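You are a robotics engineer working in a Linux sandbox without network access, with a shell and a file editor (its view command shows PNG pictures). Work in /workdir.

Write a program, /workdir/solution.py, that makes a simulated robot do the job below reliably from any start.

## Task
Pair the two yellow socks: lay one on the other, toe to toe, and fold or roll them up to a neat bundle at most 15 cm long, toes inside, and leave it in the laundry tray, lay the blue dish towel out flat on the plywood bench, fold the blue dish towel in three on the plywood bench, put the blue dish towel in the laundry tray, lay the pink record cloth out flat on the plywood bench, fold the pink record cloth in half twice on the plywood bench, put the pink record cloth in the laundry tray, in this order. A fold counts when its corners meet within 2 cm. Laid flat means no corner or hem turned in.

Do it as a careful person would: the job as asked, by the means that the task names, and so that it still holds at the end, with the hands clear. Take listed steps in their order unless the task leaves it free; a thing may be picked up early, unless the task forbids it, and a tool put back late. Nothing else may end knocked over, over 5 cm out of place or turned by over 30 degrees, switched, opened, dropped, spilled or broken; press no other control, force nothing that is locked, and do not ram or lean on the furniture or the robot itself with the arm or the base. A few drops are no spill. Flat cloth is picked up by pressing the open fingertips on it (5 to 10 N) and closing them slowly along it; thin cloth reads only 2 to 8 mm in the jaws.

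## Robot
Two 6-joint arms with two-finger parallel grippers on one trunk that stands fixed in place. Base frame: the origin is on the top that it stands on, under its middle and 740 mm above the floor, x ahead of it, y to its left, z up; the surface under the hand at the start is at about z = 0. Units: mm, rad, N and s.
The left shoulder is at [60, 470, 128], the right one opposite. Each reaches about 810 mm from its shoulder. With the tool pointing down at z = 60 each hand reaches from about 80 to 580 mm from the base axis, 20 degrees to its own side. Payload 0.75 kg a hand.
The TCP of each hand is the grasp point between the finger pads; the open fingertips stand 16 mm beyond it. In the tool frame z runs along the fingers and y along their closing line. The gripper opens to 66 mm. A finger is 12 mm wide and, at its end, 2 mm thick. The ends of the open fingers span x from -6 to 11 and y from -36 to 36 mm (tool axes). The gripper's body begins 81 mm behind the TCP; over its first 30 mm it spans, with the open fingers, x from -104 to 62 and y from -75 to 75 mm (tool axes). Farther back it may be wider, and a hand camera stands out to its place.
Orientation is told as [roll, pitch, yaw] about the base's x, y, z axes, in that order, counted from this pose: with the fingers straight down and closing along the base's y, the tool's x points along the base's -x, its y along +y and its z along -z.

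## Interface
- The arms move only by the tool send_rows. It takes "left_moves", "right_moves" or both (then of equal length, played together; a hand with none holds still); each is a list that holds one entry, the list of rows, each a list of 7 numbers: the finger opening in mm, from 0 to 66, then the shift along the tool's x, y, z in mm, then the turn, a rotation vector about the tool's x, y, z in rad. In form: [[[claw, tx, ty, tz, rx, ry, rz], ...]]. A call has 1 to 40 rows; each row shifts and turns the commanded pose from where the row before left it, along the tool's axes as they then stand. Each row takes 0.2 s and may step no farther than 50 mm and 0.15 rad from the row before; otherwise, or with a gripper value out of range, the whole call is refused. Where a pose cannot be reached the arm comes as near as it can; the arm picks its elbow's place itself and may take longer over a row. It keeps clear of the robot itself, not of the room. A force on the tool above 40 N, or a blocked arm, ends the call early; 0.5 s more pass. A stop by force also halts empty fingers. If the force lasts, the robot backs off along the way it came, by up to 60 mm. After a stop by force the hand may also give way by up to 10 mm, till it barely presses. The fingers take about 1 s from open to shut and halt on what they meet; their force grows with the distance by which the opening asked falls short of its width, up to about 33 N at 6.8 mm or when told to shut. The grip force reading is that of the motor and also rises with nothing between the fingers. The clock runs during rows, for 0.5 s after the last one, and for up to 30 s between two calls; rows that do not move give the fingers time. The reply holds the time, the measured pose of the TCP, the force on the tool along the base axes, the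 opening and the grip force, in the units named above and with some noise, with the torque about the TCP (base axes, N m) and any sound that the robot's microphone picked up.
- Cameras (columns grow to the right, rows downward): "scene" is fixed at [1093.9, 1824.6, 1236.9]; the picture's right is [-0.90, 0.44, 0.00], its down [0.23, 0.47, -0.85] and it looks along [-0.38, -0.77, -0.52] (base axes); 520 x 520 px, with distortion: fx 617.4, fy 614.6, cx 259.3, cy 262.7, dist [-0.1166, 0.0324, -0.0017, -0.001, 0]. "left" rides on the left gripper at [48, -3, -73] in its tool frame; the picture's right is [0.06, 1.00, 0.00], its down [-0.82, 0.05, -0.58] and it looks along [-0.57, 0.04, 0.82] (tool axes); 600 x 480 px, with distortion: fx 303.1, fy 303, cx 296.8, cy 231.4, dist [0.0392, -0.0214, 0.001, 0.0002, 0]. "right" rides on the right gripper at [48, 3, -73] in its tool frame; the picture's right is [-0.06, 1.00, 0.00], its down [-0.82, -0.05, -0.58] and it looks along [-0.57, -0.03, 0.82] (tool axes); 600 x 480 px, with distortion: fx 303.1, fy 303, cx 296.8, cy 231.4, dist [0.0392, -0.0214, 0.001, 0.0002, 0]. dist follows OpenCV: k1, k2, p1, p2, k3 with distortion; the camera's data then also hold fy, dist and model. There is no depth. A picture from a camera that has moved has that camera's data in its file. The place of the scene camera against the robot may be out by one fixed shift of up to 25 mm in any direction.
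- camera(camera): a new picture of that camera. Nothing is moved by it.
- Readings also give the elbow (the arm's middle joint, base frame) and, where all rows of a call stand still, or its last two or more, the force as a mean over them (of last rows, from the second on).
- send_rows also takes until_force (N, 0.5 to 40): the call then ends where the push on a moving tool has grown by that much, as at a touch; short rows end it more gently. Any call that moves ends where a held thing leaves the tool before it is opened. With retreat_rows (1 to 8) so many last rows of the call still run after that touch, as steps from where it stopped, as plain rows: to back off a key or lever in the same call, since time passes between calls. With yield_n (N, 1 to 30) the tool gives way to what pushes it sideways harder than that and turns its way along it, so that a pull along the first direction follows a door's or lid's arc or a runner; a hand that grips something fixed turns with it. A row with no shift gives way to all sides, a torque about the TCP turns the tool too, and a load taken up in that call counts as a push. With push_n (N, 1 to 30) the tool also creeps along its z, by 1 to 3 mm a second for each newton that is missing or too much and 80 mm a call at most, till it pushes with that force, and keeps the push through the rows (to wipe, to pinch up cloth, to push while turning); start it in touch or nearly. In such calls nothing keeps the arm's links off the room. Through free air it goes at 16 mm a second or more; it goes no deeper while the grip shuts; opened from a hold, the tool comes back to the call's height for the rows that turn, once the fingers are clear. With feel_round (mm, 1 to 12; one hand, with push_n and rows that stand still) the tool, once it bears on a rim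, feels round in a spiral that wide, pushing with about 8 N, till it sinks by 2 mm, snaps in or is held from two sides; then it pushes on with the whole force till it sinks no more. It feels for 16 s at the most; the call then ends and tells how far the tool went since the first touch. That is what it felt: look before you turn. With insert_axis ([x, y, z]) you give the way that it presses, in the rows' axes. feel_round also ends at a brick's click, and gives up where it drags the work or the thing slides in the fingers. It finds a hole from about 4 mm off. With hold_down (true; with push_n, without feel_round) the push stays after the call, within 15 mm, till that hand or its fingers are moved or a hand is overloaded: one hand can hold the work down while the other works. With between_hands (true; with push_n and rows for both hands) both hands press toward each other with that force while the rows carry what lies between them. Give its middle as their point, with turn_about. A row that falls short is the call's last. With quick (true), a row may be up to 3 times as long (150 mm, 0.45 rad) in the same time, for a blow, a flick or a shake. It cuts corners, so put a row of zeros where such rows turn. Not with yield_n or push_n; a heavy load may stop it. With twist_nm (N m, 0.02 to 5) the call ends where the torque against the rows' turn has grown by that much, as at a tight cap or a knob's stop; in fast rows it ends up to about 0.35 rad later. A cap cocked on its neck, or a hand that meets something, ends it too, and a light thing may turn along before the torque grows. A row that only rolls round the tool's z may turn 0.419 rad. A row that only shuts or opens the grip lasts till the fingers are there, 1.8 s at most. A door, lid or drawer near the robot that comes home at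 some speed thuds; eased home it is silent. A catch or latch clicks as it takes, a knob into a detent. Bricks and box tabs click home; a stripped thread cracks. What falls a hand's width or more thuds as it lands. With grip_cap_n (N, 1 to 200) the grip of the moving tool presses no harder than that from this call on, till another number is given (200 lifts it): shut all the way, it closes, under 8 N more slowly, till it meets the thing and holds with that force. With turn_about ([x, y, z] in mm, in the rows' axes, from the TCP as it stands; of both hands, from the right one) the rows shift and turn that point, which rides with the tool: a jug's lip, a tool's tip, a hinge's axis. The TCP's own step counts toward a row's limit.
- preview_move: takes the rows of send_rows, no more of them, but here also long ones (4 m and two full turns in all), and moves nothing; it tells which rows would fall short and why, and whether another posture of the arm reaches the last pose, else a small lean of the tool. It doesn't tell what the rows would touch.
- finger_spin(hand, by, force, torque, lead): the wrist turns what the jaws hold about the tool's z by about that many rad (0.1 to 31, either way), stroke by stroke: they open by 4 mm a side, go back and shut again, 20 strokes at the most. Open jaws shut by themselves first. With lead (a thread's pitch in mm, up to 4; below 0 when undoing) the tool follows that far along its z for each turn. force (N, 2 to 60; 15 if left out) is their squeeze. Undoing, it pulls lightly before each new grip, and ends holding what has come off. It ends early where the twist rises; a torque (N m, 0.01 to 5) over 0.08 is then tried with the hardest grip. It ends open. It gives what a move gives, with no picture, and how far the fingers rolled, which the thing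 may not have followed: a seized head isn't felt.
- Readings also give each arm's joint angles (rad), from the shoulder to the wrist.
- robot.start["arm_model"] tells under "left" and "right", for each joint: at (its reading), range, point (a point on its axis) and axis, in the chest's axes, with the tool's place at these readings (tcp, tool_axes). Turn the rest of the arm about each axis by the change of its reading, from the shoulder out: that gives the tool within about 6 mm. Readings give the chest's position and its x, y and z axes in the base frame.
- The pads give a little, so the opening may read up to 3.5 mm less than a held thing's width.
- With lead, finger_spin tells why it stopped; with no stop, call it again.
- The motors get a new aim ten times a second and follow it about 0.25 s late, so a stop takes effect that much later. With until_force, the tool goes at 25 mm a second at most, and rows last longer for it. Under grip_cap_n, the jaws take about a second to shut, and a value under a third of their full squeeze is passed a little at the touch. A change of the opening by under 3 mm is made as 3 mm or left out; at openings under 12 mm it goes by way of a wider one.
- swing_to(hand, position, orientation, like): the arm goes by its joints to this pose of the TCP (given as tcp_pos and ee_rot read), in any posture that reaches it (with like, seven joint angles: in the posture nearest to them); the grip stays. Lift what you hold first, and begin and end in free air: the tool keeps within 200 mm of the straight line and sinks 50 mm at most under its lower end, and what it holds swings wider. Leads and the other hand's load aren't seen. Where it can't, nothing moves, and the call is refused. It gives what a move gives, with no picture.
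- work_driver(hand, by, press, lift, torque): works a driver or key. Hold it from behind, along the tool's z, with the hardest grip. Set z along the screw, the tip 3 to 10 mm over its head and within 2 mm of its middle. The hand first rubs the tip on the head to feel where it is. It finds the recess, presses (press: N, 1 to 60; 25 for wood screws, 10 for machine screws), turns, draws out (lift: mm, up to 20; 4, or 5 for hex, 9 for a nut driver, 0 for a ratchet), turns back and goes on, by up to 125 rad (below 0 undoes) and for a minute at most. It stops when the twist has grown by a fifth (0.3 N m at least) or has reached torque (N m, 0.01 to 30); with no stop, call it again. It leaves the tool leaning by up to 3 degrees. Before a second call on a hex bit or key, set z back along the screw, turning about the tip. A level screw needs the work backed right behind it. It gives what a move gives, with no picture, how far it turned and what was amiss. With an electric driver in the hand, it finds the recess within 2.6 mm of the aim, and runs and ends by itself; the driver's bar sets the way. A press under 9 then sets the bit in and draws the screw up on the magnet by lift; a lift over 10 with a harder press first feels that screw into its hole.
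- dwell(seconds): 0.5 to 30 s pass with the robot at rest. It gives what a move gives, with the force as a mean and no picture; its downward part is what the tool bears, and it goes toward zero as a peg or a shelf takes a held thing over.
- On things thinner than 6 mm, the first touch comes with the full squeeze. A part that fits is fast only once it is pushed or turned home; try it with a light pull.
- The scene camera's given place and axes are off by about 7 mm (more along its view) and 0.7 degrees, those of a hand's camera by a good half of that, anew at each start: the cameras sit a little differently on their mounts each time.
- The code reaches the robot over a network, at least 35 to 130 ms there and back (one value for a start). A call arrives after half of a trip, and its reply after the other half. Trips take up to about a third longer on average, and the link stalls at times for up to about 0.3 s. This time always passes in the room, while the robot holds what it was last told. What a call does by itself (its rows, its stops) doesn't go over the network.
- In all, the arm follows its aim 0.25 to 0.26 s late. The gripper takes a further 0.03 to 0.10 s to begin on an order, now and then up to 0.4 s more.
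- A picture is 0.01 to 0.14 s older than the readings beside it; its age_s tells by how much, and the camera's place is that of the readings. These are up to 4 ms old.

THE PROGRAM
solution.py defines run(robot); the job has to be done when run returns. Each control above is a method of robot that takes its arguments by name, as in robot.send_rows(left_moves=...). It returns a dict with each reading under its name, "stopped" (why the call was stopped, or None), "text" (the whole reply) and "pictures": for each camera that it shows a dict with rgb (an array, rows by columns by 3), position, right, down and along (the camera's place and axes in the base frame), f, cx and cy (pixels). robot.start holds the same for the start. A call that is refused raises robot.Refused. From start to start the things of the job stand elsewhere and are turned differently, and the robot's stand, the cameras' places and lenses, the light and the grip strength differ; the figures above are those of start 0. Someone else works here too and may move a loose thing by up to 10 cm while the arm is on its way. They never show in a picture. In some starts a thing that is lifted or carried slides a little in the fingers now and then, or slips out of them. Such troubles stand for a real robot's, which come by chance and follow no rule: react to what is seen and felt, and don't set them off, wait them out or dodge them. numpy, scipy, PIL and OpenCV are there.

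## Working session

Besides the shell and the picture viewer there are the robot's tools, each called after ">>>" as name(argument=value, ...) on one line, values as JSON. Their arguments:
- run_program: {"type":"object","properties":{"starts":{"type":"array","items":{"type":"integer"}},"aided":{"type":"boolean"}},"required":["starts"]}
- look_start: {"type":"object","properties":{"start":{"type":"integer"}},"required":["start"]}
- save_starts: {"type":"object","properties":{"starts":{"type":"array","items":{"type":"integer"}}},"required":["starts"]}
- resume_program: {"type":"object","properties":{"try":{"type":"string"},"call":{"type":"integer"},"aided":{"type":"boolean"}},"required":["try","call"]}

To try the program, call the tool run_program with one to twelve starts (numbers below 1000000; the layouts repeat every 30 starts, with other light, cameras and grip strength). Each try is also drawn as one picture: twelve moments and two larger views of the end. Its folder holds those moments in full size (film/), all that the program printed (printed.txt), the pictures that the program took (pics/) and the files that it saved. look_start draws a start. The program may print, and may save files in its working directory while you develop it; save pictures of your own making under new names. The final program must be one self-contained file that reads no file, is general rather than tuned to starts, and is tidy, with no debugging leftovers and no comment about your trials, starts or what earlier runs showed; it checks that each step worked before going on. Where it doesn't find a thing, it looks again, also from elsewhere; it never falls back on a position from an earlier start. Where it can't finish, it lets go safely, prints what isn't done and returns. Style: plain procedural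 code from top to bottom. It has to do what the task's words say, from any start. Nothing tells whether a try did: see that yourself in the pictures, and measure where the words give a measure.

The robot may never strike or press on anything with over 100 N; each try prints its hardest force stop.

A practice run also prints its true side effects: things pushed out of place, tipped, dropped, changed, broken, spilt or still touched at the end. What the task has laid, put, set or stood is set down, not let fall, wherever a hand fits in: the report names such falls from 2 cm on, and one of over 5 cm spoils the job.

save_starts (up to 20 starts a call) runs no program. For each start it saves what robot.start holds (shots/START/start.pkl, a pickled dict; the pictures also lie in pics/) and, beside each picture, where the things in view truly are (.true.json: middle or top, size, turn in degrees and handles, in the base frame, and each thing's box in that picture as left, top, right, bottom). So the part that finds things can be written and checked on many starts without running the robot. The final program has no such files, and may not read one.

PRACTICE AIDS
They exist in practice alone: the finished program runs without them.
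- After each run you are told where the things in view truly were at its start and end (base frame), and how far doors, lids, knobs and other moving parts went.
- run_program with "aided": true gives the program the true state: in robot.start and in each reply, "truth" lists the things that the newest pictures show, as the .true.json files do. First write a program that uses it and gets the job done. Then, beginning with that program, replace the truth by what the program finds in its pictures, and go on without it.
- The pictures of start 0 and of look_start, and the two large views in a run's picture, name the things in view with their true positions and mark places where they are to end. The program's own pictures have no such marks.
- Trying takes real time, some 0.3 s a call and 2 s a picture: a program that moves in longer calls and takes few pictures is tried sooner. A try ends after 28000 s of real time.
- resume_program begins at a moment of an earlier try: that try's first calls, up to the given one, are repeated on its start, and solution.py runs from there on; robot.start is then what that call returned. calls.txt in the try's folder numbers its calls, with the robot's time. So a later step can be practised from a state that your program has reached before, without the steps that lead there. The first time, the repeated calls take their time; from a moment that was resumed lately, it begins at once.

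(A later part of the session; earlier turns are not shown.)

```bash
cd /workdir/dev && wc -l *.py && cat a_arm.py b_cam.py
```

```text
   242 a_arm.py
   138 b_cam.py
    94 ba.py
    37 base0.py
    98 base1.py
     7 build.py
   260 c_hand.py
    68 cal2.py
   156 d_see.py
    50 dry.py
   251 e_cloth.py
   149 f_sock.py
    11 mont.py
    25 mos.py
    27 off.py
   157 old_c_hand.py
   839 old_x4_solution.py
    26 ov.py
     9 ov2.py
    23 t1.py
    18 t2.py
    13 t3.py
    23 tips.py
    22 views.py
    29 x1.py
    39 x2.py
   104 x3.py
   151 x4.py
    19 x5.py
    22 x_common.py
    32 z_dev.py
  3139 total
import numpy as np
import cv2
from scipy import ndimage
from scipy.spatial.transform import Rotation

# ---------------------------------------------------------------- the arms

HANDS = ('left', 'right')
SIDE = {'left': 1.0, 'right': -1.0}
UPPER_ARM, ELBOW_BEND, FOREARM, HAND = 305.94, 0.1974, 300.0, 199.7
DOWN = np.diag([-1.0, 1.0, -1.0])
TIP = np.array([3.0, 0.0, 16.0])
OPEN = 66.0

S = {}


class GiveUp(Exception):
    """A step cannot be finished."""


def vec(*values):
    return np.array(values, float)


def norm(v):
    return float(np.linalg.norm(v))


def unit(v):
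    return np.asarray(v, float) / (norm(v) + 1e-9)


def heading(angle):
    return vec(np.cos(angle), np.sin(angle))


def angle_of(v):
    return float(np.arctan2(v[1], v[0]))


def across(v):
    return vec(-v[1], v[0])


def cross(a, b):
    return a[..., 0] * b[..., 1] - a[..., 1] * b[..., 0]


def wrap(angle):
    return (angle + np.pi) % (2 * np.pi) - np.pi


def turned(v, angle):
    return rot_z(angle)[:2, :2] @ v


def rot_z(a):
    c, s = np.cos(a), np.sin(a)
    return np.array([[c, -s, 0], [s, c, 0], [0, 0, 1.0]])


def rot_y(a):
    c, s = np.cos(a), np.sin(a)
    return np.array([[c, 0, s], [0, 1.0, 0], [-s, 0, c]])


def rot_vec(v):
    return cv2.Rodrigues(np.asarray(v, float))[0]


def forward(hand, q):
    """Place and axes of the TCP for six joint angles."""
    turn = rot_z(q[0])
    fore = turn @ rot_y(q[1] + q[2])
    axes = fore @ rot_z(q[3]) @ rot_y(q[4]) @ rot_z(q[5])
    upper = (turn @ rot_y(q[1] + ELBOW_BEND))[:, 2]
    return S['shoulder'][hand] + UPPER_ARM * upper + FOREARM * fore[:, 2] + HAND * axes[:, 2], axes


def inverse(hand, tcp, axes):
    """Joint angles for a TCP pose, or None where the wrist is out of reach."""
    w = tcp - HAND * axes[:, 2] - S['shoulder'][hand]
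    d = norm(w)
    if not 100 < d < UPPER_ARM + FOREARM - 2:
        return None
    turn, slope = np.arctan2(w[1], w[0]), np.arctan2(np.hypot(w[0], w[1]), w[2])
    lift = slope - np.arccos((UPPER_ARM ** 2 + d * d - FOREARM ** 2) / (2 * UPPER_ARM * d)) - ELBOW_BEND
    fore = slope + np.arccos((FOREARM ** 2 + d * d - UPPER_ARM ** 2) / (2 * FOREARM * d))
    m = (rot_z(turn) @ rot_y(fore)).T @ axes
    return vec(turn, lift, fore - lift, np.arctan2(m[1, 2], m[0, 2]),
               np.arccos(np.clip(m[2, 2], -1, 1)), np.arctan2(m[2, 1], -m[2, 0]))


def joint_readings(hand):
    q = np.array(S['last'][hand + '_joint angles'], float)[[0, 1, 3, 4, 5, 6]]
    q[[0, 3, 5]] *= -SIDE[hand]
    return q


def read_pose(hand):
    last = S['last']
    return vec(*last[hand + '_tcp_pos']), Rotation.from_euler('xyz', last[hand + '_ee_rot']).as_matrix() @ DOWN


# A pose is [x, y, z, yaw, lean x, lean y]: where the fingertips are, which way the hand's camera
# faces, and how far (rad) the fingers tilt from straight down toward +x and +y.

def pose(xy, z, yaw, lean=(0, 0)):
    return vec(xy[0], xy[1], z, yaw, lean[0], lean[1])


def raised(p, z):
    return pose(p, z, p[3], p[4:])


def shifted(p, by):
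    return pose(p[:2] + by, p[2], p[3], p[4:])


def frame_of(p):
    axes = rot_vec([p[5], -p[4], 0]) @ rot_z(p[3]) @ DOWN
    return p[:3] - axes @ TIP, axes


def pose_of(hand, tcp, axes):
    z = axes[:, 2]
    lean = unit(z[:2]) * np.arccos(np.clip(-z[2], -1, 1))
    level = rot_vec([lean[1], -lean[0], 0]).T @ axes
    tip = tcp + axes @ TIP
    out = bearing(hand, tip)
    return pose(tip, tip[2], out + wrap(angle_of(-level[:, 0]) - out), lean)


def bearing(hand, xy):
    """The direction from a hand's shoulder to a place."""
    return angle_of(np.asarray(xy[:2]) - S['shoulder'][hand][:2])


def distance(hand, xy):
    return norm(np.asarray(xy[:2]) - S['shoulder'][hand][:2])


def motor_angles(hand, p):
    """What the motors must read for the fingertips to be truly at a pose; None if they cannot."""
    q = inverse(hand, *frame_of(p))
    if q is None:
        return None
    q = q - S['error'][hand][:6]
    fits = -1.7 < q[1] < 1.2 and 0.45 < q[2] < 3.0 and abs(q[3]) < 1.6 and 0.15 < q[4] < 2.16 and abs(q[5]) < 3.02
    return q if fits else None


def within_reach(hand, p, way=None, most=1.5):
    """The pose with as little further lean (along `way`, else outward) as brings it in reach, or None."""
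    way = heading(bearing(hand, p)) if way is None else way
    for extra in np.arange(0, most, 0.03):
        trial = p + np.r_[0, 0, 0, 0, way * extra]
        if motor_angles(hand, trial) is not None:
            return trial
    return None


def where(hand):
    """The true pose of the fingertips, from the motors and the calibration."""
    return pose_of(hand, *forward(hand, joint_readings(hand) + S['error'][hand][:6]))


def motor_frame(hand, p):
    """What the TCP must read for the fingertips to be at a pose, leaning more if need be."""
    near = within_reach(hand, p)
    if near is None:
        raise GiveUp('the %s hand cannot reach %s' % (hand, np.round(p[:3])))
    return forward(hand, motor_angles(hand, near))


def step_between(a, b):
    return np.r_[a[1].T @ (b[0] - a[0]), cv2.Rodrigues(a[1].T @ b[1])[0].ravel()]


def split(a, b, parts):
    """The step from one frame to another, as so many rows."""
    turn = step_between(a, b)[3:] / parts
    frames = [(a[0] + (b[0] - a[0]) * k / parts, a[1] @ rot_vec(turn * k)) for k in range(parts + 1)]
    return [step_between(u, v) for u, v in zip(frames, frames[1:])]


def move(*legs, **options):
    """Plays legs one after the other; returns False if the robot stopped on the way.

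    A leg is a dict: under a hand's name its next pose, 'grip' the openings by hand,
    'speed' in mm/s and 'rows' the least number of rows.
    """
    hands = [h for h in HANDS if any(h in leg or h in leg.get('grip', {}) for leg in legs)]
    if any(leg.get('speed', 0) > 245 for leg in legs):
        options['quick'] = True
    longest, widest = (148, 0.44) if 'quick' in options else (49, 0.147)
    rows = {h: [] for h in hands}
    aim, sent, grip = dict(S['aim']), dict(S['sent']), dict(S['grip'])
    for leg in legs:
        goal = {h: leg.get(h, aim[h]) for h in hands}
        opening = {h: leg.get('grip', {}).get(h, grip[h]) for h in hands}
        way = max(norm(goal[h][:3] - aim[h][:3]) for h in hands)
        turn = max(norm(goal[h][3:] - aim[h][3:]) for h in hands)
        count = int(max(leg.get('rows', 1), np.ceil(way / (0.2 * leg.get('speed', 230))), np.ceil(1.1 * turn / widest)))
        for share in np.arange(1, count + 1) / count:
            frame = {h: motor_frame(h, aim[h] + share * (goal[h] - aim[h])) if h in leg else sent[h] for h in hands}
            steps = [step_between(sent[h], frame[h]) for h in hands]
            parts = 1 + int(max(max(norm(s[:3]) / longest, norm(s[3:]) / widest) for s in steps))
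            for h in hands:
                width = grip[h] + share * (opening[h] - grip[h])
                rows[h] += [np.round(np.r_[width, s], 6).tolist() for s in split(sent[h], frame[h], parts)]
                sent[h] = frame[h]
        aim.update(goal)
        grip.update(opening)
    for first in range(0, len(rows[hands[0]]), 40):
        S['last'] = S['robot'].send_rows(**{h + '_moves': [rows[h][first:first + 40]] for h in hands}, **options)
        trace_move(hands, sent, len(rows[hands[0]]))  #DEV
        if S['last']['stopped'] or 'out of reach' in S['last']['text']:
            for h in hands:
                take_stock(h, 0 in (S['grip'][h], grip[h]))
            return False
    S['aim'], S['sent'], S['grip'] = aim, sent, grip
    return True


def take_stock(hand, told_to_shut=False):
    """Starts the bookkeeping of commands anew from the readings."""
    S['aim'][hand], S['sent'][hand] = where(hand), read_pose(hand)
    opening = S['last'][hand + '_opening']
    S['grip'][hand] = 0.0 if told_to_shut and opening < 24 else float(np.clip(opening, 0.1, OPEN))


def begin(robot):
    S.clear()
    S.update(robot=robot, last=robot.start, aim={}, sent={}, grip={}, doubted=False,
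             floor={h: 2.0 for h in HANDS}, error={h: np.zeros(12) for h in HANDS})
    chest = vec(*robot.start['chest position'])
    S['shoulder'] = {h: chest + robot.start['arm_model'][h]['point'][1] for h in HANDS}
    for hand in HANDS:
        take_stock(hand)


# ---------------------------------------------------------------- the hand cameras

FINGER_CORNERS = np.array([[8.1, -33.5, 16], [8.1, 33.5, 16]])
FINGER_OUTLINES = [[[0, 212], [200, 150], [212, 210], [100, 480], [0, 480]],
                   [[600, 212], [380, 150], [368, 210], [465, 480], [600, 480]]]


def snap(hand):
    """A picture from a hand, with the joint angles and the camera's mount."""
    data = S['robot'].camera(camera=hand)
    trace_snap(hand, data)  #DEV
    data = data['pictures'][hand]
    tcp, axes = read_pose(hand)
    return dict(hand=hand, rgb=np.array(data['rgb']), q=inverse(hand, tcp, axes),
                lens=np.array([[data['f'], 0, data['cx']], [0, data['fy'], data['cy']], [0, 0, 1]]),
                dist=np.array(data['dist'], float), seat=axes.T @ (vec(*data['position']) - tcp),
                facing=axes.T @ np.array([data['right'], data['down'], data['along']], float).T)


def camera_pose(pic, error=None):
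    """True place and axes of a picture's camera. The error: six joint offsets, mount shift, mount turn."""
    error = S['error'][pic['hand']] if error is None else error
    tcp, axes = forward(pic['hand'], pic['q'] + error[:6])
    return tcp + axes @ (pic['seat'] + error[6:9]), axes @ rot_vec(error[9:]) @ pic['facing']


def rays(pic, pixels):
    flat = cv2.undistortPoints(np.asarray(pixels, float).reshape(-1, 1, 2), pic['lens'], pic['dist'])[:, 0]
    flat = np.c_[flat, np.ones(len(flat))]
    return flat / np.linalg.norm(flat, axis=1)[:, None]


def project(pic, points):
    """Pixels of points in the base frame; far outside the picture for points that are not in view."""
    place, axes = camera_pose(pic)
    local = (np.asarray(points, np.float32) - place.astype(np.float32)) @ axes.astype(np.float32)
    depth = np.maximum(local[..., 2], 1)
    x, y = local[..., 0] / depth, local[..., 1] / depth
    k1, k2, p1, p2, k3 = (float(v) for v in pic['dist'])
    r = np.minimum(x * x + y * y, 2.5)
    gain = 1 + r * (k1 + r * (k2 + r * k3))
    u = (x * gain + 2 * p1 * x * y + p2 * (r + 2 * x * x)) * float(pic['lens'][0, 0]) + float(pic['lens'][0, 2])
    v = (y * gain + 2 * p2 * x * y + p1 * (r + 2 * y * y)) * float(pic['lens'][1, 1]) + float(pic['lens'][1, 2])
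    return np.where(r < 2.5, u, -99).astype(np.float32), np.where(r < 2.5, v, -99).astype(np.float32)


def find_fingers(pics):
    """The corners of the open fingertips, and the pixels that the fingers leave free."""
    grey = np.sort([cv2.GaussianBlur(cv2.cvtColor(p['rgb'], cv2.COLOR_RGB2GRAY), (0, 0), 0.7) for p in pics], 0)[-2]
    free = np.full(grey.shape, 255, np.uint8)
    corners = []
    for sign, left, outline in ((1, 140, FINGER_OUTLINES[0]), (-1, 350, FINGER_OUTLINES[1])):
        window = grey[140:240, left:left + 100]
        y, x = np.nonzero(window < cv2.threshold(window, 0, 255, cv2.THRESH_OTSU)[0])
        best = np.argsort(sign * x - 1.5 * y)[-3:]
        corners.append([x[best].mean() + left, y[best].mean() + 140])
        cv2.fillPoly(free, [np.array(outline)], 0)
    return np.array(corners), free


def matched_rays(pics):
    """Pairs of rays to the same feature, for every two pictures."""
    sift = cv2.SIFT_create(1000, contrastThreshold=0.02)
    found = []
    for pic in pics:
        grey = (255 * (cv2.cvtColor(pic['rgb'], cv2.COLOR_RGB2GRAY) / 255) ** 0.6).astype(np.uint8)
        keys, marks = sift.detectAndCompute(cv2.GaussianBlur(grey, (0, 0), 0.6), S['free'][pic['hand']])
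        found.append((rays(pic, [k.pt for k in keys]), np.sqrt(marks / marks.sum(1)[:, None])) if len(keys) > 9 else None)
    pairs = []
    for i, a in enumerate(found):
        for j, b in enumerate(found[:i]):
            if a is None or b is None:
                continue
            likeness = a[1] @ b[1].T
            best = likeness.argmax(1)
            top = 1 - np.partition(likeness, -2, axis=1)[:, -2:]
            good = np.nonzero((top[:, 1] < 0.6 * top[:, 0]) & (likeness.argmax(0)[best] == np.arange(len(best))))[0]
            if len(good) >= 5:
                good = good[::1 + len(good) // 50]
                pairs.append((i, j, a[0][good], b[0][best[good]]))
    return pairs


def calibrate(pics):
    """Finds the joint offsets and camera mounts under which the pictures agree with each other."""
    corners = {}
    S['free'] = {}
    for hand in HANDS:
        corners[hand], S['free'][hand] = find_fingers([p for p in pics if p['hand'] == hand])
    pairs = matched_rays(pics)
    spread = np.r_[np.tile([0.01, 0.005, 0.005, 0.035, 0.03, 0.045] + [4] * 3 + [0.005] * 3, 2), [0.004] * 6 * len(pics)]
    x = np.zeros(len(spread))
    for sweep in range(12):
        scale = max(0.7, 12 * 0.65 ** sweep)
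        normal, slope = np.diag(1 / spread ** 2), x / spread ** 2
        cameras, chains = [], []
        for i, pic in enumerate(pics):
            first, own = 12 * HANDS.index(pic['hand']), slice(24 + 6 * i, 30 + 6 * i)
            error = x[first:first + 12] + np.r_[x[own], np.zeros(6)]
            place, axes = camera_pose(pic, error)
            chain = np.zeros((6, len(x)))
            for k, nudge in enumerate(np.eye(12) * 1e-5):
                moved, tilted = camera_pose(pic, error + nudge)
                chain[:, first + k] = np.r_[moved - place, (tilted @ axes.T)[[2, 0, 1], [1, 2, 0]]] / 1e-5
            chain[:, own] = chain[:, first:first + 6]
            cameras.append((place, axes))
            chains.append(chain)
        for i, j, a, b in pairs:
            a, b, base = a @ cameras[i][1].T, b @ cameras[j][1].T, cameras[j][0] - cameras[i][0]
            way = unit(base)
            na, nb = np.cross(way, a), np.cross(b, way)
            size = np.sqrt((na * na + nb * nb).sum(1) + 1e-9)[:, None] / pics[i]['lens'][0, 0]
            skew = np.cross(a, b) / size
            miss = skew @ way
            shift = (skew - miss[:, None] * way) / norm(base)
            part = np.c_[-shift, np.cross(a, nb) / size, shift, np.cross(b, na) / size]
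            weight = 1 / (scale * (1 + (miss / scale) ** 2)) ** 2
            chain = np.vstack([chains[i], chains[j]])
            normal += chain.T @ (part.T @ (part * weight[:, None])) @ chain
            slope += chain.T @ (part.T @ (weight * miss))
        for n, hand in enumerate(HANDS):
            pic, mount = next(p for p in pics if p['hand'] == hand), slice(12 * n + 6, 12 * n + 12)
            miss = finger_miss(pic, corners[hand], x[mount])
            part = np.array([finger_miss(pic, corners[hand], x[mount] + d) - miss for d in np.eye(6) * 1e-5]).T / 1e-5
            normal[mount, mount] += part.T @ part
            slope[mount] += part.T @ miss
        x -= np.linalg.solve(normal, slope)
    for n, hand in enumerate(HANDS):
        S['error'][hand] = x[12 * n:12 * n + 12]
        S['aim'][hand] = where(hand)


def finger_miss(pic, corners, mount):
    seen = rays(pic, corners)
    due = (FINGER_CORNERS - pic['seat'] - mount[:3]) @ rot_vec(mount[3:]) @ pic['facing']
    return (due[:, :2] / due[:, 2:] - seen[:, :2] / seen[:, 2:]).ravel() * 200
```

```bash
cd /workdir/dev && cat d_see.py c_hand.py
```

```text
# ---------------------------------------------------------------- seeing things on the bench

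CELL = 2.0
ORIGIN = vec(-40, -600)
GRID = np.stack(np.meshgrid(np.arange(410) * CELL + ORIGIN[0], np.arange(650) * CELL + ORIGIN[1], indexing='ij'), -1)


def cell_of(xy):
    index = np.round((np.asarray(xy)[..., :2] - ORIGIN) / CELL).astype(int)
    return np.clip(index[..., 0], 0, GRID.shape[0] - 1), np.clip(index[..., 1], 0, GRID.shape[1] - 1)


def warped(pic, height):
    """A picture as seen from above on a level plane, and how well each cell is seen."""
    u, v = project(pic, np.dstack([GRID, np.full(GRID.shape[:2], height)]))
    rgb = cv2.remap(cv2.GaussianBlur(pic['rgb'].astype(np.float32), (0, 0), 0.7), u, v, cv2.INTER_LINEAR) + 2
    room = cv2.distanceTransform(np.pad(S['free'][pic['hand']][1:-1, 1:-1], 1), cv2.DIST_L2, 3)
    place = camera_pose(pic)[0]
    far = ((GRID - place[:2]) ** 2).sum(-1) + (place[2] - height) ** 2
    return rgb, np.minimum(cv2.remap(room, u, v, cv2.INTER_LINEAR) / 25, 1) ** 2 * (300 * place[2] / far) ** 4


def learn_wood(pics):
    """The tint of the bench in each camera; all colours are judged against it."""
    S['wood'] = {}
    middle = (np.abs(GRID - [350, -50]) < [200, 280]).all(-1)
    for hand in HANDS:
        views = [warped(p, 0) for p in pics if p['hand'] == hand]
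        rgb = np.concatenate([view[middle & (weight > 0)] for view, weight in views])
        S['wood'][hand] = np.median(np.log(rgb[:, ::2] / rgb[:, 1:2]), 0)


def likeness(rgb, hand, colour):
    """Above zero where the colour is seen."""
    red, blue = np.moveaxis(np.log(rgb[..., ::2] / rgb[..., 1:2]) - S['wood'][hand], -1, 0)
    if colour == 'yellow':
        score = np.minimum(-blue - 0.23, 0.45 - np.abs(red - 0.1))
    elif colour == 'blue':
        score = np.minimum(-red - 0.15, blue - 0.39)
    elif colour == 'pink':
        score = np.minimum(red + 0.6 * blue - 0.28, np.minimum(red, blue - 0.05))
    else:
        wood = np.r_[rgb[..., 1][(np.abs(red) < 0.06) & (np.abs(blue) < 0.08) & (rgb[..., 1] > 40)], 130]
        bright = np.log(rgb[..., 1] / np.median(wood))
        score = np.minimum(np.minimum(0.17 - np.abs(blue - 0.3), 0.16 - np.abs(red + 0.16)), bright + 0.2)
    return np.clip(score, -0.15, 0.15)


def top_view(pics, colour, height):
    """Where on the bench the pictures show a colour, and where they show anything."""
    for pic in pics:
        if (colour, height) not in pic:
            rgb, weight = warped(pic, height)
            seen = weight > 0
            rgb, score = rgb[seen], np.zeros_like(weight)
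            score[seen] = likeness(rgb, pic['hand'], colour)
            bright = rgb.max(-1)
            weight[seen] *= (bright > 62) | ((bright > 28) & (score[seen] > 0.1))
            pic[colour, height] = weight * score, weight
    total, sure = np.sum([pic[colour, height] for pic in pics], 0)
    known = sure > 1e-5
    score = cv2.GaussianBlur(np.where(known, total / (sure + 1e-12), -0.05), (0, 0), 0.8)
    return ndimage.binary_fill_holes(ndimage.binary_opening(score > 0, iterations=1)), known


def shape_of(mask, known):
    """The outline of a patch, counterclockwise with a point every 2 mm, and which of it is truly seen."""
    line = max(cv2.findContours(mask.astype(np.uint8), cv2.RETR_EXTERNAL, cv2.CHAIN_APPROX_NONE)[0], key=len)[:, 0, ::-1]
    line = ndimage.gaussian_filter1d(line * CELL + ORIGIN, 1.0, axis=0, mode='wrap')
    if cross(line, np.roll(line, -1, 0)).sum() < 0:
        line = line[::-1]
    closed = np.vstack([line, line[:1]])
    run = np.r_[0, np.cumsum(np.linalg.norm(np.diff(closed, axis=0), axis=1))]
    line = np.stack([np.interp(np.arange(0, run[-1], 2.0), run, closed[:, k]) for k in (0, 1)], 1)
    hidden = ndimage.binary_dilation(ndimage.binary_opening(~known & ~mask, iterations=2), iterations=4)
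    return dict(mask=mask, known=known, line=line, seen=~hidden[cell_of(line)],
                area=mask.sum() * CELL ** 2, centre=GRID[mask].mean(0))


def patches(pics, colour, height=2.0, least=1500):
    """The patches of a colour on the bench, the largest first."""
    mask, known = top_view(pics, colour, height)
    labels, count = ndimage.label(mask)
    sizes = np.bincount(labels.ravel(), minlength=count + 1)[1:] * CELL ** 2
    return [dict(shape_of(labels == k + 1, known), colour=colour, height=height, all=mask)
            for k in np.argsort(-sizes) if sizes[k] >= least]


def line_through(points):
    """The middle and direction (first point toward last) of a line fit, and the largest miss."""
    middle = points.mean(0)
    way = np.linalg.svd(points - middle, full_matrices=False)[2][0]
    way = way * np.sign(way @ (points[-1] - points[0]))
    return middle, way, float(np.abs(cross(points - middle, way)).max())


def corners_of(shape):
    """The points where an outline turns sharply; the lower its flaw, the more one is like a cloth's corner."""
    line, count = shape['line'], len(shape['line'])
    before, after = line - np.roll(line, 12, 0), np.roll(line, -12, 0) - line
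    turn = np.arctan2(cross(before, after), (before * after).sum(1))
    found = []
    for i in np.nonzero((turn > 0.7) & (turn == ndimage.maximum_filter1d(turn, 25, mode='wrap')))[0]:
        if not shape['seen'][(i + np.arange(-6, 7)) % count].all():
            continue
        (a, back, rough_a), (b, ahead, rough_b) = (line_through(line[(i + s * np.arange(4, 21)) % count]) for s in (-1, 1))
        angle = np.arctan2(cross(ahead, back), ahead @ back) % (2 * np.pi)
        meet = a + back * cross(b - a, ahead) / cross(back, ahead) if 0.3 < angle < 2.8 else line[i]
        blunt = np.linalg.norm(line - meet, axis=1).min()
        found.append(dict(at=meet if blunt < 7 else line[i], index=i, hems=(ahead, back), inward=unit(ahead + back), angle=angle,
                          flaw=abs(angle - np.pi / 2) / 0.25 + max(blunt - 3, 0) / 3 + (rough_a + rough_b) / 4))
    return found


def axis_of(shape, way):
    """Of the four directions along the smallest rectangle round an outline, the nearest to `way`."""
    slant = np.radians(cv2.minAreaRect(shape['line'].astype(np.float32))[2])
    return heading(angle_of(way) + wrap(4 * (slant - angle_of(way))) / 4)


def box_of(shape, way):
    """A four-sided fit to an outline: box[i, j] is the corner at end i along `way` and on side j across it."""
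    line, ahead = shape['line'], axis_of(shape, way)
    local = line @ np.c_[ahead, across(ahead)]
    low, high = local.min(0), local.max(0)
    local = (2 * local - low - high) / (high - low)
    sides = {}
    for axis in (0, 1):
        for end in (0, 1):
            on_side = (np.abs(local[:, 1 - axis]) < 0.72) & (local[:, axis] * (2 * end - 1) > 0)
            fit = cv2.fitLine(line[on_side].astype(np.float32), cv2.DIST_L1, 0, 0.01, 0.01).ravel().astype(float)
            sides[axis, end] = fit[2:], fit[:2]
    box = np.zeros((2, 2, 2))
    for i, j in np.ndindex(2, 2):
        (a, u), (b, v) = sides[0, i], sides[1, j]
        box[i, j] = a + u * cross(b - a, v) / cross(u, v)
    return box


def sides_of(box):
    """The two lengths and the two widths of a box."""
    return np.linalg.norm(box[1] - box[0], axis=1), np.linalg.norm(box[:, 1] - box[:, 0], axis=1)


def drift(shape, pic, at):
    """How far a picture shows the outline near a place from where it was; None if it is not there any more."""
    mask, known = top_view([pic], shape['colour'], shape['height'])
    i, j = cell_of(at)
    new, old = (np.pad((2.0 * m - 1) * k, size)[i:i + 2 * size + 1, j:j + 2 * size + 1].astype(np.float32)
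                for m, k, size in ((mask, known, 35), (shape['all'], 1, 48)))
    shifts = np.stack(np.mgrid[13:-14:-1, 13:-14:-1], -1) * CELL
    fit = cv2.matchTemplate(old, new, cv2.TM_CCORR) / max(np.abs(new).sum(), 1) - 1e-4 * (shifts ** 2).sum(-1)
    best = shifts[np.unravel_index(fit.argmax(), fit.shape)]
    log('    drift', pic['hand'], best, round(float(fit.max()), 2))  #DEV
    return best if fit.max() > 0.75 and norm(best) < 22 else None

# ---------------------------------------------------------------- going places and looking

SURVEY = [(0.15, -0.15, 1.45, 0, 1.85, 0.15), (0.2, -0.5, 2.0, 0, 1.2, -0.3), (0.7, 0.1, 1.5, 0, 1.55, 0.6),
          (0.5, 0.1, 0.9, 0, 2.1, -0.8), (0.85, 0.15, 0.65, 0, 2.05, 0), (0.6, 0.35, 0.9, 0, 1.9, 0.9),
          (0.6, 0.12, 0.92, 0.7, 1.87, 0.98)]
FAST = 480


def other(hand):
    return HANDS[1 - HANDS.index(hand)]


def posture(hand, q):
    """The pose for joint angles of the right arm, mirrored for the left."""
    return pose_of(hand, *forward(hand, np.array(q) * ([-1, 1, 1, -1, 1, -1] if hand == 'left' else 1)))


def stance(hand, xy, yaw, lean=(0, 0), facing=None):
    """A pose on the bench, in reach, with the closing line level and as nearly square to `yaw` as can be.

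    Of the two ways round it takes the one nearer to `facing`, and of `lean` the part that keeps the line level.
    """
    out = bearing(hand, xy)
    spare = 18 * heading(out)
    for share in np.linspace(1, 0, 11):
        ahead = out + share * wrap(2 * (yaw - out)) / 2
        way, behind = heading(ahead), out + wrap(ahead + np.pi - out)
        turn = behind if facing is not None and np.cos(ahead - facing) < 0 and abs(behind - out) < 2.6 else ahead
        found = within_reach(hand, pose(xy + spare, 0, turn, way * (way @ lean)), way, 1 - 0.25 * share - way @ lean)
        if found is not None:
            return shifted(found, -spare)
    raise GiveUp('the %s hand cannot reach %s' % (hand, np.round(xy)))


def rest(hand):
    return pose((270, SIDE[hand] * 440), 260, -SIDE[hand] * 0.3)


def travel(goals):
    """Takes empty hands up and over to their poses; a hand that has none goes to rest if it is in the way."""
    goals = dict(goals)
    for hand in HANDS:
        if hand not in goals and norm(S['aim'][hand][:2] - goals[other(hand)][:2]) < 420:
            goals[hand] = rest(hand)
    for attempt in range(4):
        up = {h: raised(S['aim'][h], 110) for h in goals if S['aim'][h][2] < 100}
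        legs = [{**up, 'speed': 350}] if up else []
        if attempt > 1:
            legs.append({h: rest(h) for h in HANDS})
        if move(*legs, {**goals, 'grip': {h: OPEN for h in goals}, 'speed': FAST}, {'rows': 1}):
            return
    raise GiveUp('a hand was stopped on its way')


def look(goals):
    travel(goals)
    pics = [snap(h) for h in goals]
    keep('look', pics)  #DEV
    return pics


def survey():
    """Pictures of the whole bench, from poses that differ enough to calibrate on."""
    pics = []
    for q in SURVEY:
        travel({h: posture(h, q) for h in HANDS})
        pics += [snap(h) for h in HANDS]
    return pics


def overview(y=0.0):
    """Pictures of a strip of the bench, 40 cm wide and from front to back."""
    return look({h: pose((370, y + SIDE[h] * 215), 340, -SIDE[h] * np.pi / 2, (0.08, -SIDE[h] * 0.17)) for h in HANDS})


def look_at(*places, far=320):
    """Pictures of places from above, each by the nearer hand."""
    pics, goals = [], {}
    for xy in places:
        hand = min(HANDS, key=lambda h: distance(h, xy))
        out = bearing(hand, xy)
        xy = S['shoulder'][hand][:2] + np.clip(distance(hand, xy), 260, 800) * heading(out)
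        for lean in np.arange(0, 1.3, 0.05):
            goal = pose(xy - (35 + far * np.sin(lean)) * heading(out), far * np.cos(lean), out, lean * heading(out))
            goal[0] = max(goal[0], 170)
            if motor_angles(hand, goal) is not None:
                break
        if hand in goals or any(norm(goal[:2] - p[:2]) < 300 for p in goals.values()):
            pics, goals = pics + look(goals), {}
        goals[hand] = goal
    return pics + look(goals)


def find(colour, pics, height=2.0, most=1):
    """The largest patches of a colour; takes more pictures till they are found and seen all round."""
    for attempt in range(6):
        found = patches(pics, colour, height)[:most]
        if not found:
            pics = survey()
            continue
        hidden = [(s['line'][~s['seen']], s['centre']) for s in found if (~s['seen']).sum() > 8]
        if not hidden or attempt > 3:
            keep('find', pics)  #DEV
            return found
        points, centre = hidden[0]
        first = points[np.random.default_rng(attempt).integers(len(points))]
        place = points[np.linalg.norm(points - first, axis=1) < 120].mean(0)
        pics = pics + look_at(place + 40 * unit(place - centre))
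    raise GiveUp('nothing %s is to be seen' % colour)


# ---------------------------------------------------------------- pinching, carrying and letting go

def holds(hand):
    return S['grip'][hand] == 0 and S['last'][hand + '_opening'] > 0.4


def press(targets, above):
    """Sets the fingertips down on their places with a light force."""
    move({**{h: raised(p, above + S['floor'][h]) for h, p in targets.items()}, 'speed': 300})
    aims = {h: shifted(p, (p - where(h))[:2] - 3 * heading(bearing(h, p))) for h, p in targets.items()}
    depth = {h: S['floor'][h] - 6 + targets[h][2] for h in targets}
    for attempt in range(6):
        move({**{h: raised(aims[h], depth[h]) for h in targets}, 'speed': 100}, {'rows': 1})
        light = [h for h in targets if S['last'][h + '_contact_force'][2] < 7]
        if not light:
            break
        for h in light:
            depth[h] -= 4
    for h in targets:
        S['floor'][h] = float(np.clip(where(h)[2] - targets[h][2], -10, 8))


def pinch(targets, inward, opening, top):
    """Sets one finger of each hand on its target and sweeps the cloth up against it with the other."""
    sweep = {h: opening / 2 * across(heading(p[3])) * np.sign(across(heading(p[3])) @ inward[h]) for h, p in targets.items()}
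    starts = {h: shifted(p, -sweep[h]) for h, p in targets.items()}
    move({**{h: raised(p, top + 60) for h, p in starts.items()}, 'grip': {h: opening for h in targets}, 'speed': FAST})
    press(starts, top + 16)
    info = {h: f"err={(where(h) - starts[h])[:2].round(0)} z={where(h)[2]:.0f} F={S['last'][h + '_contact_force'][2]}" for h in targets}  #DEV
    t = S['last']['time_s']  #DEV
    if not TUNE['sweep']: sweep = {h: 0 * v for h, v in sweep.items()}; targets = starts  #DEV
    shut = {h: shifted(S['aim'][h], sweep[h]) for h in targets}
    lifted = {h: raised(p, p[2] + S['floor'][h] + 30) for h, p in targets.items()}
    closed = {h: 0 for h in targets}
    if not move({**shut, 'grip': closed, 'rows': 6}, {'rows': 2}, {**lifted, 'speed': 60}, {'rows': 1}):
        move({'grip': closed}, {**lifted, 'speed': 60})
    log('RES pinch', opening, f"dt={S['last']['time_s'] - t:.1f}", {h: info[h] + f' -> {state(h)} off={(where(h) - targets[h])[:2].round(0)}' for h in targets})  #DEV
    return all(holds(h) for h in targets)


def lean_for(gap):
    """How far two hands lean toward each other, so that their bodies stay clear at this distance."""
    return float(np.clip(0.18 + (215 - gap) / 190, 0.18, 0.7))


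def take(shape, grips, opening=52, top=0, floor=0, turn=None):
    """Looks closely once more and pinches a thing; returns whether every hand has it.

    A grip is the place for the fingertips and the way from the thing's edge to it. Two hands lean toward
    each other, and are turned so that they can go on to turn by `turn` together.
    """
    targets = {}
    for hand, (at, inward) in grips.items():
        span = grips.get(other(hand), grips[hand])[0] - at
        lean = lean_for(norm(span)) * unit(span)
        facing = None if turn is None else angle_of(heading(bearing(hand, at)) + heading(-SIDE[hand] - turn))
        targets[hand] = raised(stance(hand, at, angle_of(inward) + np.pi / 2, lean, facing), floor)
    pics = look({h: raised(p, 150 + top) for h, p in targets.items()})
    drifts = {pic['hand']: drift(shape, pic, grips[pic['hand']][0]) for pic in pics}
    S['doubted'] = not S['doubted'] and any(d is None for d in drifts.values())
    if S['doubted']:
        return False
    targets = {h: shifted(p, vec(0, 0) if drifts[h] is None else drifts[h]) for h, p in targets.items()}
    if pinch(targets, {h: grips[h][1] for h in grips}, opening, top):
        return True
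    put_down(grips)
    return False


def carry(*legs):
    """Moves with cloth in the hands; returns False as soon as a hand has lost it or cannot go on."""
    hands = [h for h in HANDS if any(h in leg for leg in legs)]
    for attempt in range(4):
        if not all(holds(h) for h in hands):
            break
        if move(*legs):
            return all(holds(h) for h in hands)
        gaps = [sum(norm(leg[h][:3] - S['aim'][h][:3]) for h in hands if h in leg) or np.inf for leg in legs]
        legs = legs[int(np.argmin(gaps)):]
    return False


def let_go(hands, wipe=None, opening=26):
    """Opens the fingers and draws them off, first along the bench by `wipe` to lay the held end down."""
    ends = {h: shifted(S['aim'][h], vec(0, 0) if wipe is None else wipe) for h in hands}
    legs = [{'grip': {h: opening for h in hands}}]
    if wipe is not None and norm(wipe) > 0:
        legs.append({**ends, 'speed': 120})
    legs.append({**{h: raised(ends[h], ends[h][2] + 70) for h in hands}, 'speed': 200})
    for attempt in range(3):
        if move(*legs):
            break


def put_down(hands):
    """Lowers whatever the hands still hold where they are, and lets go."""
    low = {h: raised(S['aim'][h], min(S['aim'][h][2], 45)) for h in hands if holds(h)}
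    if low:
        move({**low, 'speed': 150})
    let_go(hands, opening=50)


def set_down(goals):
    """Brings held cloth the last bit down to its place, making up for the sag of the arms."""
    miss = {h: np.r_[(where(h) - S['aim'][h])[:3], 0, 0, 0] for h in goals}
    return carry({**{h: raised(p, p[2] + S['floor'][h]) - miss[h] for h, p in goals.items()}, 'speed': 100})


def hoist(goals):
    """The legs that take held cloth to the poses, rising first; two hands keep their distance while they turn."""
    legs = []
    for share, rise in ((0.1, 0.45), (0.35, 0.85), (0.68, 1), (1, 1)):
        leg = {h: S['aim'][h] + vec(share, share, rise, share, share, share) * (p - S['aim'][h]) for h, p in goals.items()}
        if len(leg) == 2:
            before, span, after = ((poses['left'] - poses['right'])[:2] for poses in (S['aim'], leg, goals))
            short = (1 - share) * norm(before) + share * norm(after) - norm(span)
            leg = {h: shifted(p, SIDE[h] * short / 2 * unit(span)) for h, p in leg.items()}
        legs.append({**leg, 'speed': 330})
    return legs


def spread(places, run, hang, wipe=0, opening=26):
    """Lets held cloth hang, then lays it out by sinking along `run` to the places, and lets go."""
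    def stage(share, z):
        return {h: raised(shifted(p, (share - 1) * run), p[2] + z) for h, p in places.items()}
    done = carry(*hoist(stage(0, hang + 35)), {'rows': 2}, stage(0.24, 0.93 * hang), stage(0.57, 0.6 * hang),
                 stage(1 - 35 / norm(run), min(48, 0.4 * hang)), stage(1 - 10 / norm(run), 18)) and set_down(places)
    if done:
        let_go(places, wipe * unit(run), opening)
    else:
        put_down(places)
    return done


def flip(places, wipe=0, opening=26):
    """Folds the held edge over to the places, along a path on which the cloth hangs without pulling."""
    starts = dict(S['aim'])
    travel_by = np.mean([(places[h] - starts[h])[:2] for h in places], 0)
    half = norm(travel_by) / 2
    legs = [{**{h: raised(starts[h] + share * (p - starts[h]), p[2] + 18 + rise * half) for h, p in places.items()}, 'speed': 170}
            for share, rise in ((0.12, 0.25), (0.36, 0.64), (0.5, 0.7), (0.66, 0.58), (0.95, 0.05))]
    done = carry(*legs) and set_down(places)
    log('RES flip', {h: (where(h) - p)[:3].round(0) for h, p in places.items()})  #DEV
    if done:
        let_go(places, wipe * unit(travel_by), opening)
    else:
        put_down(places)
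    return done
```

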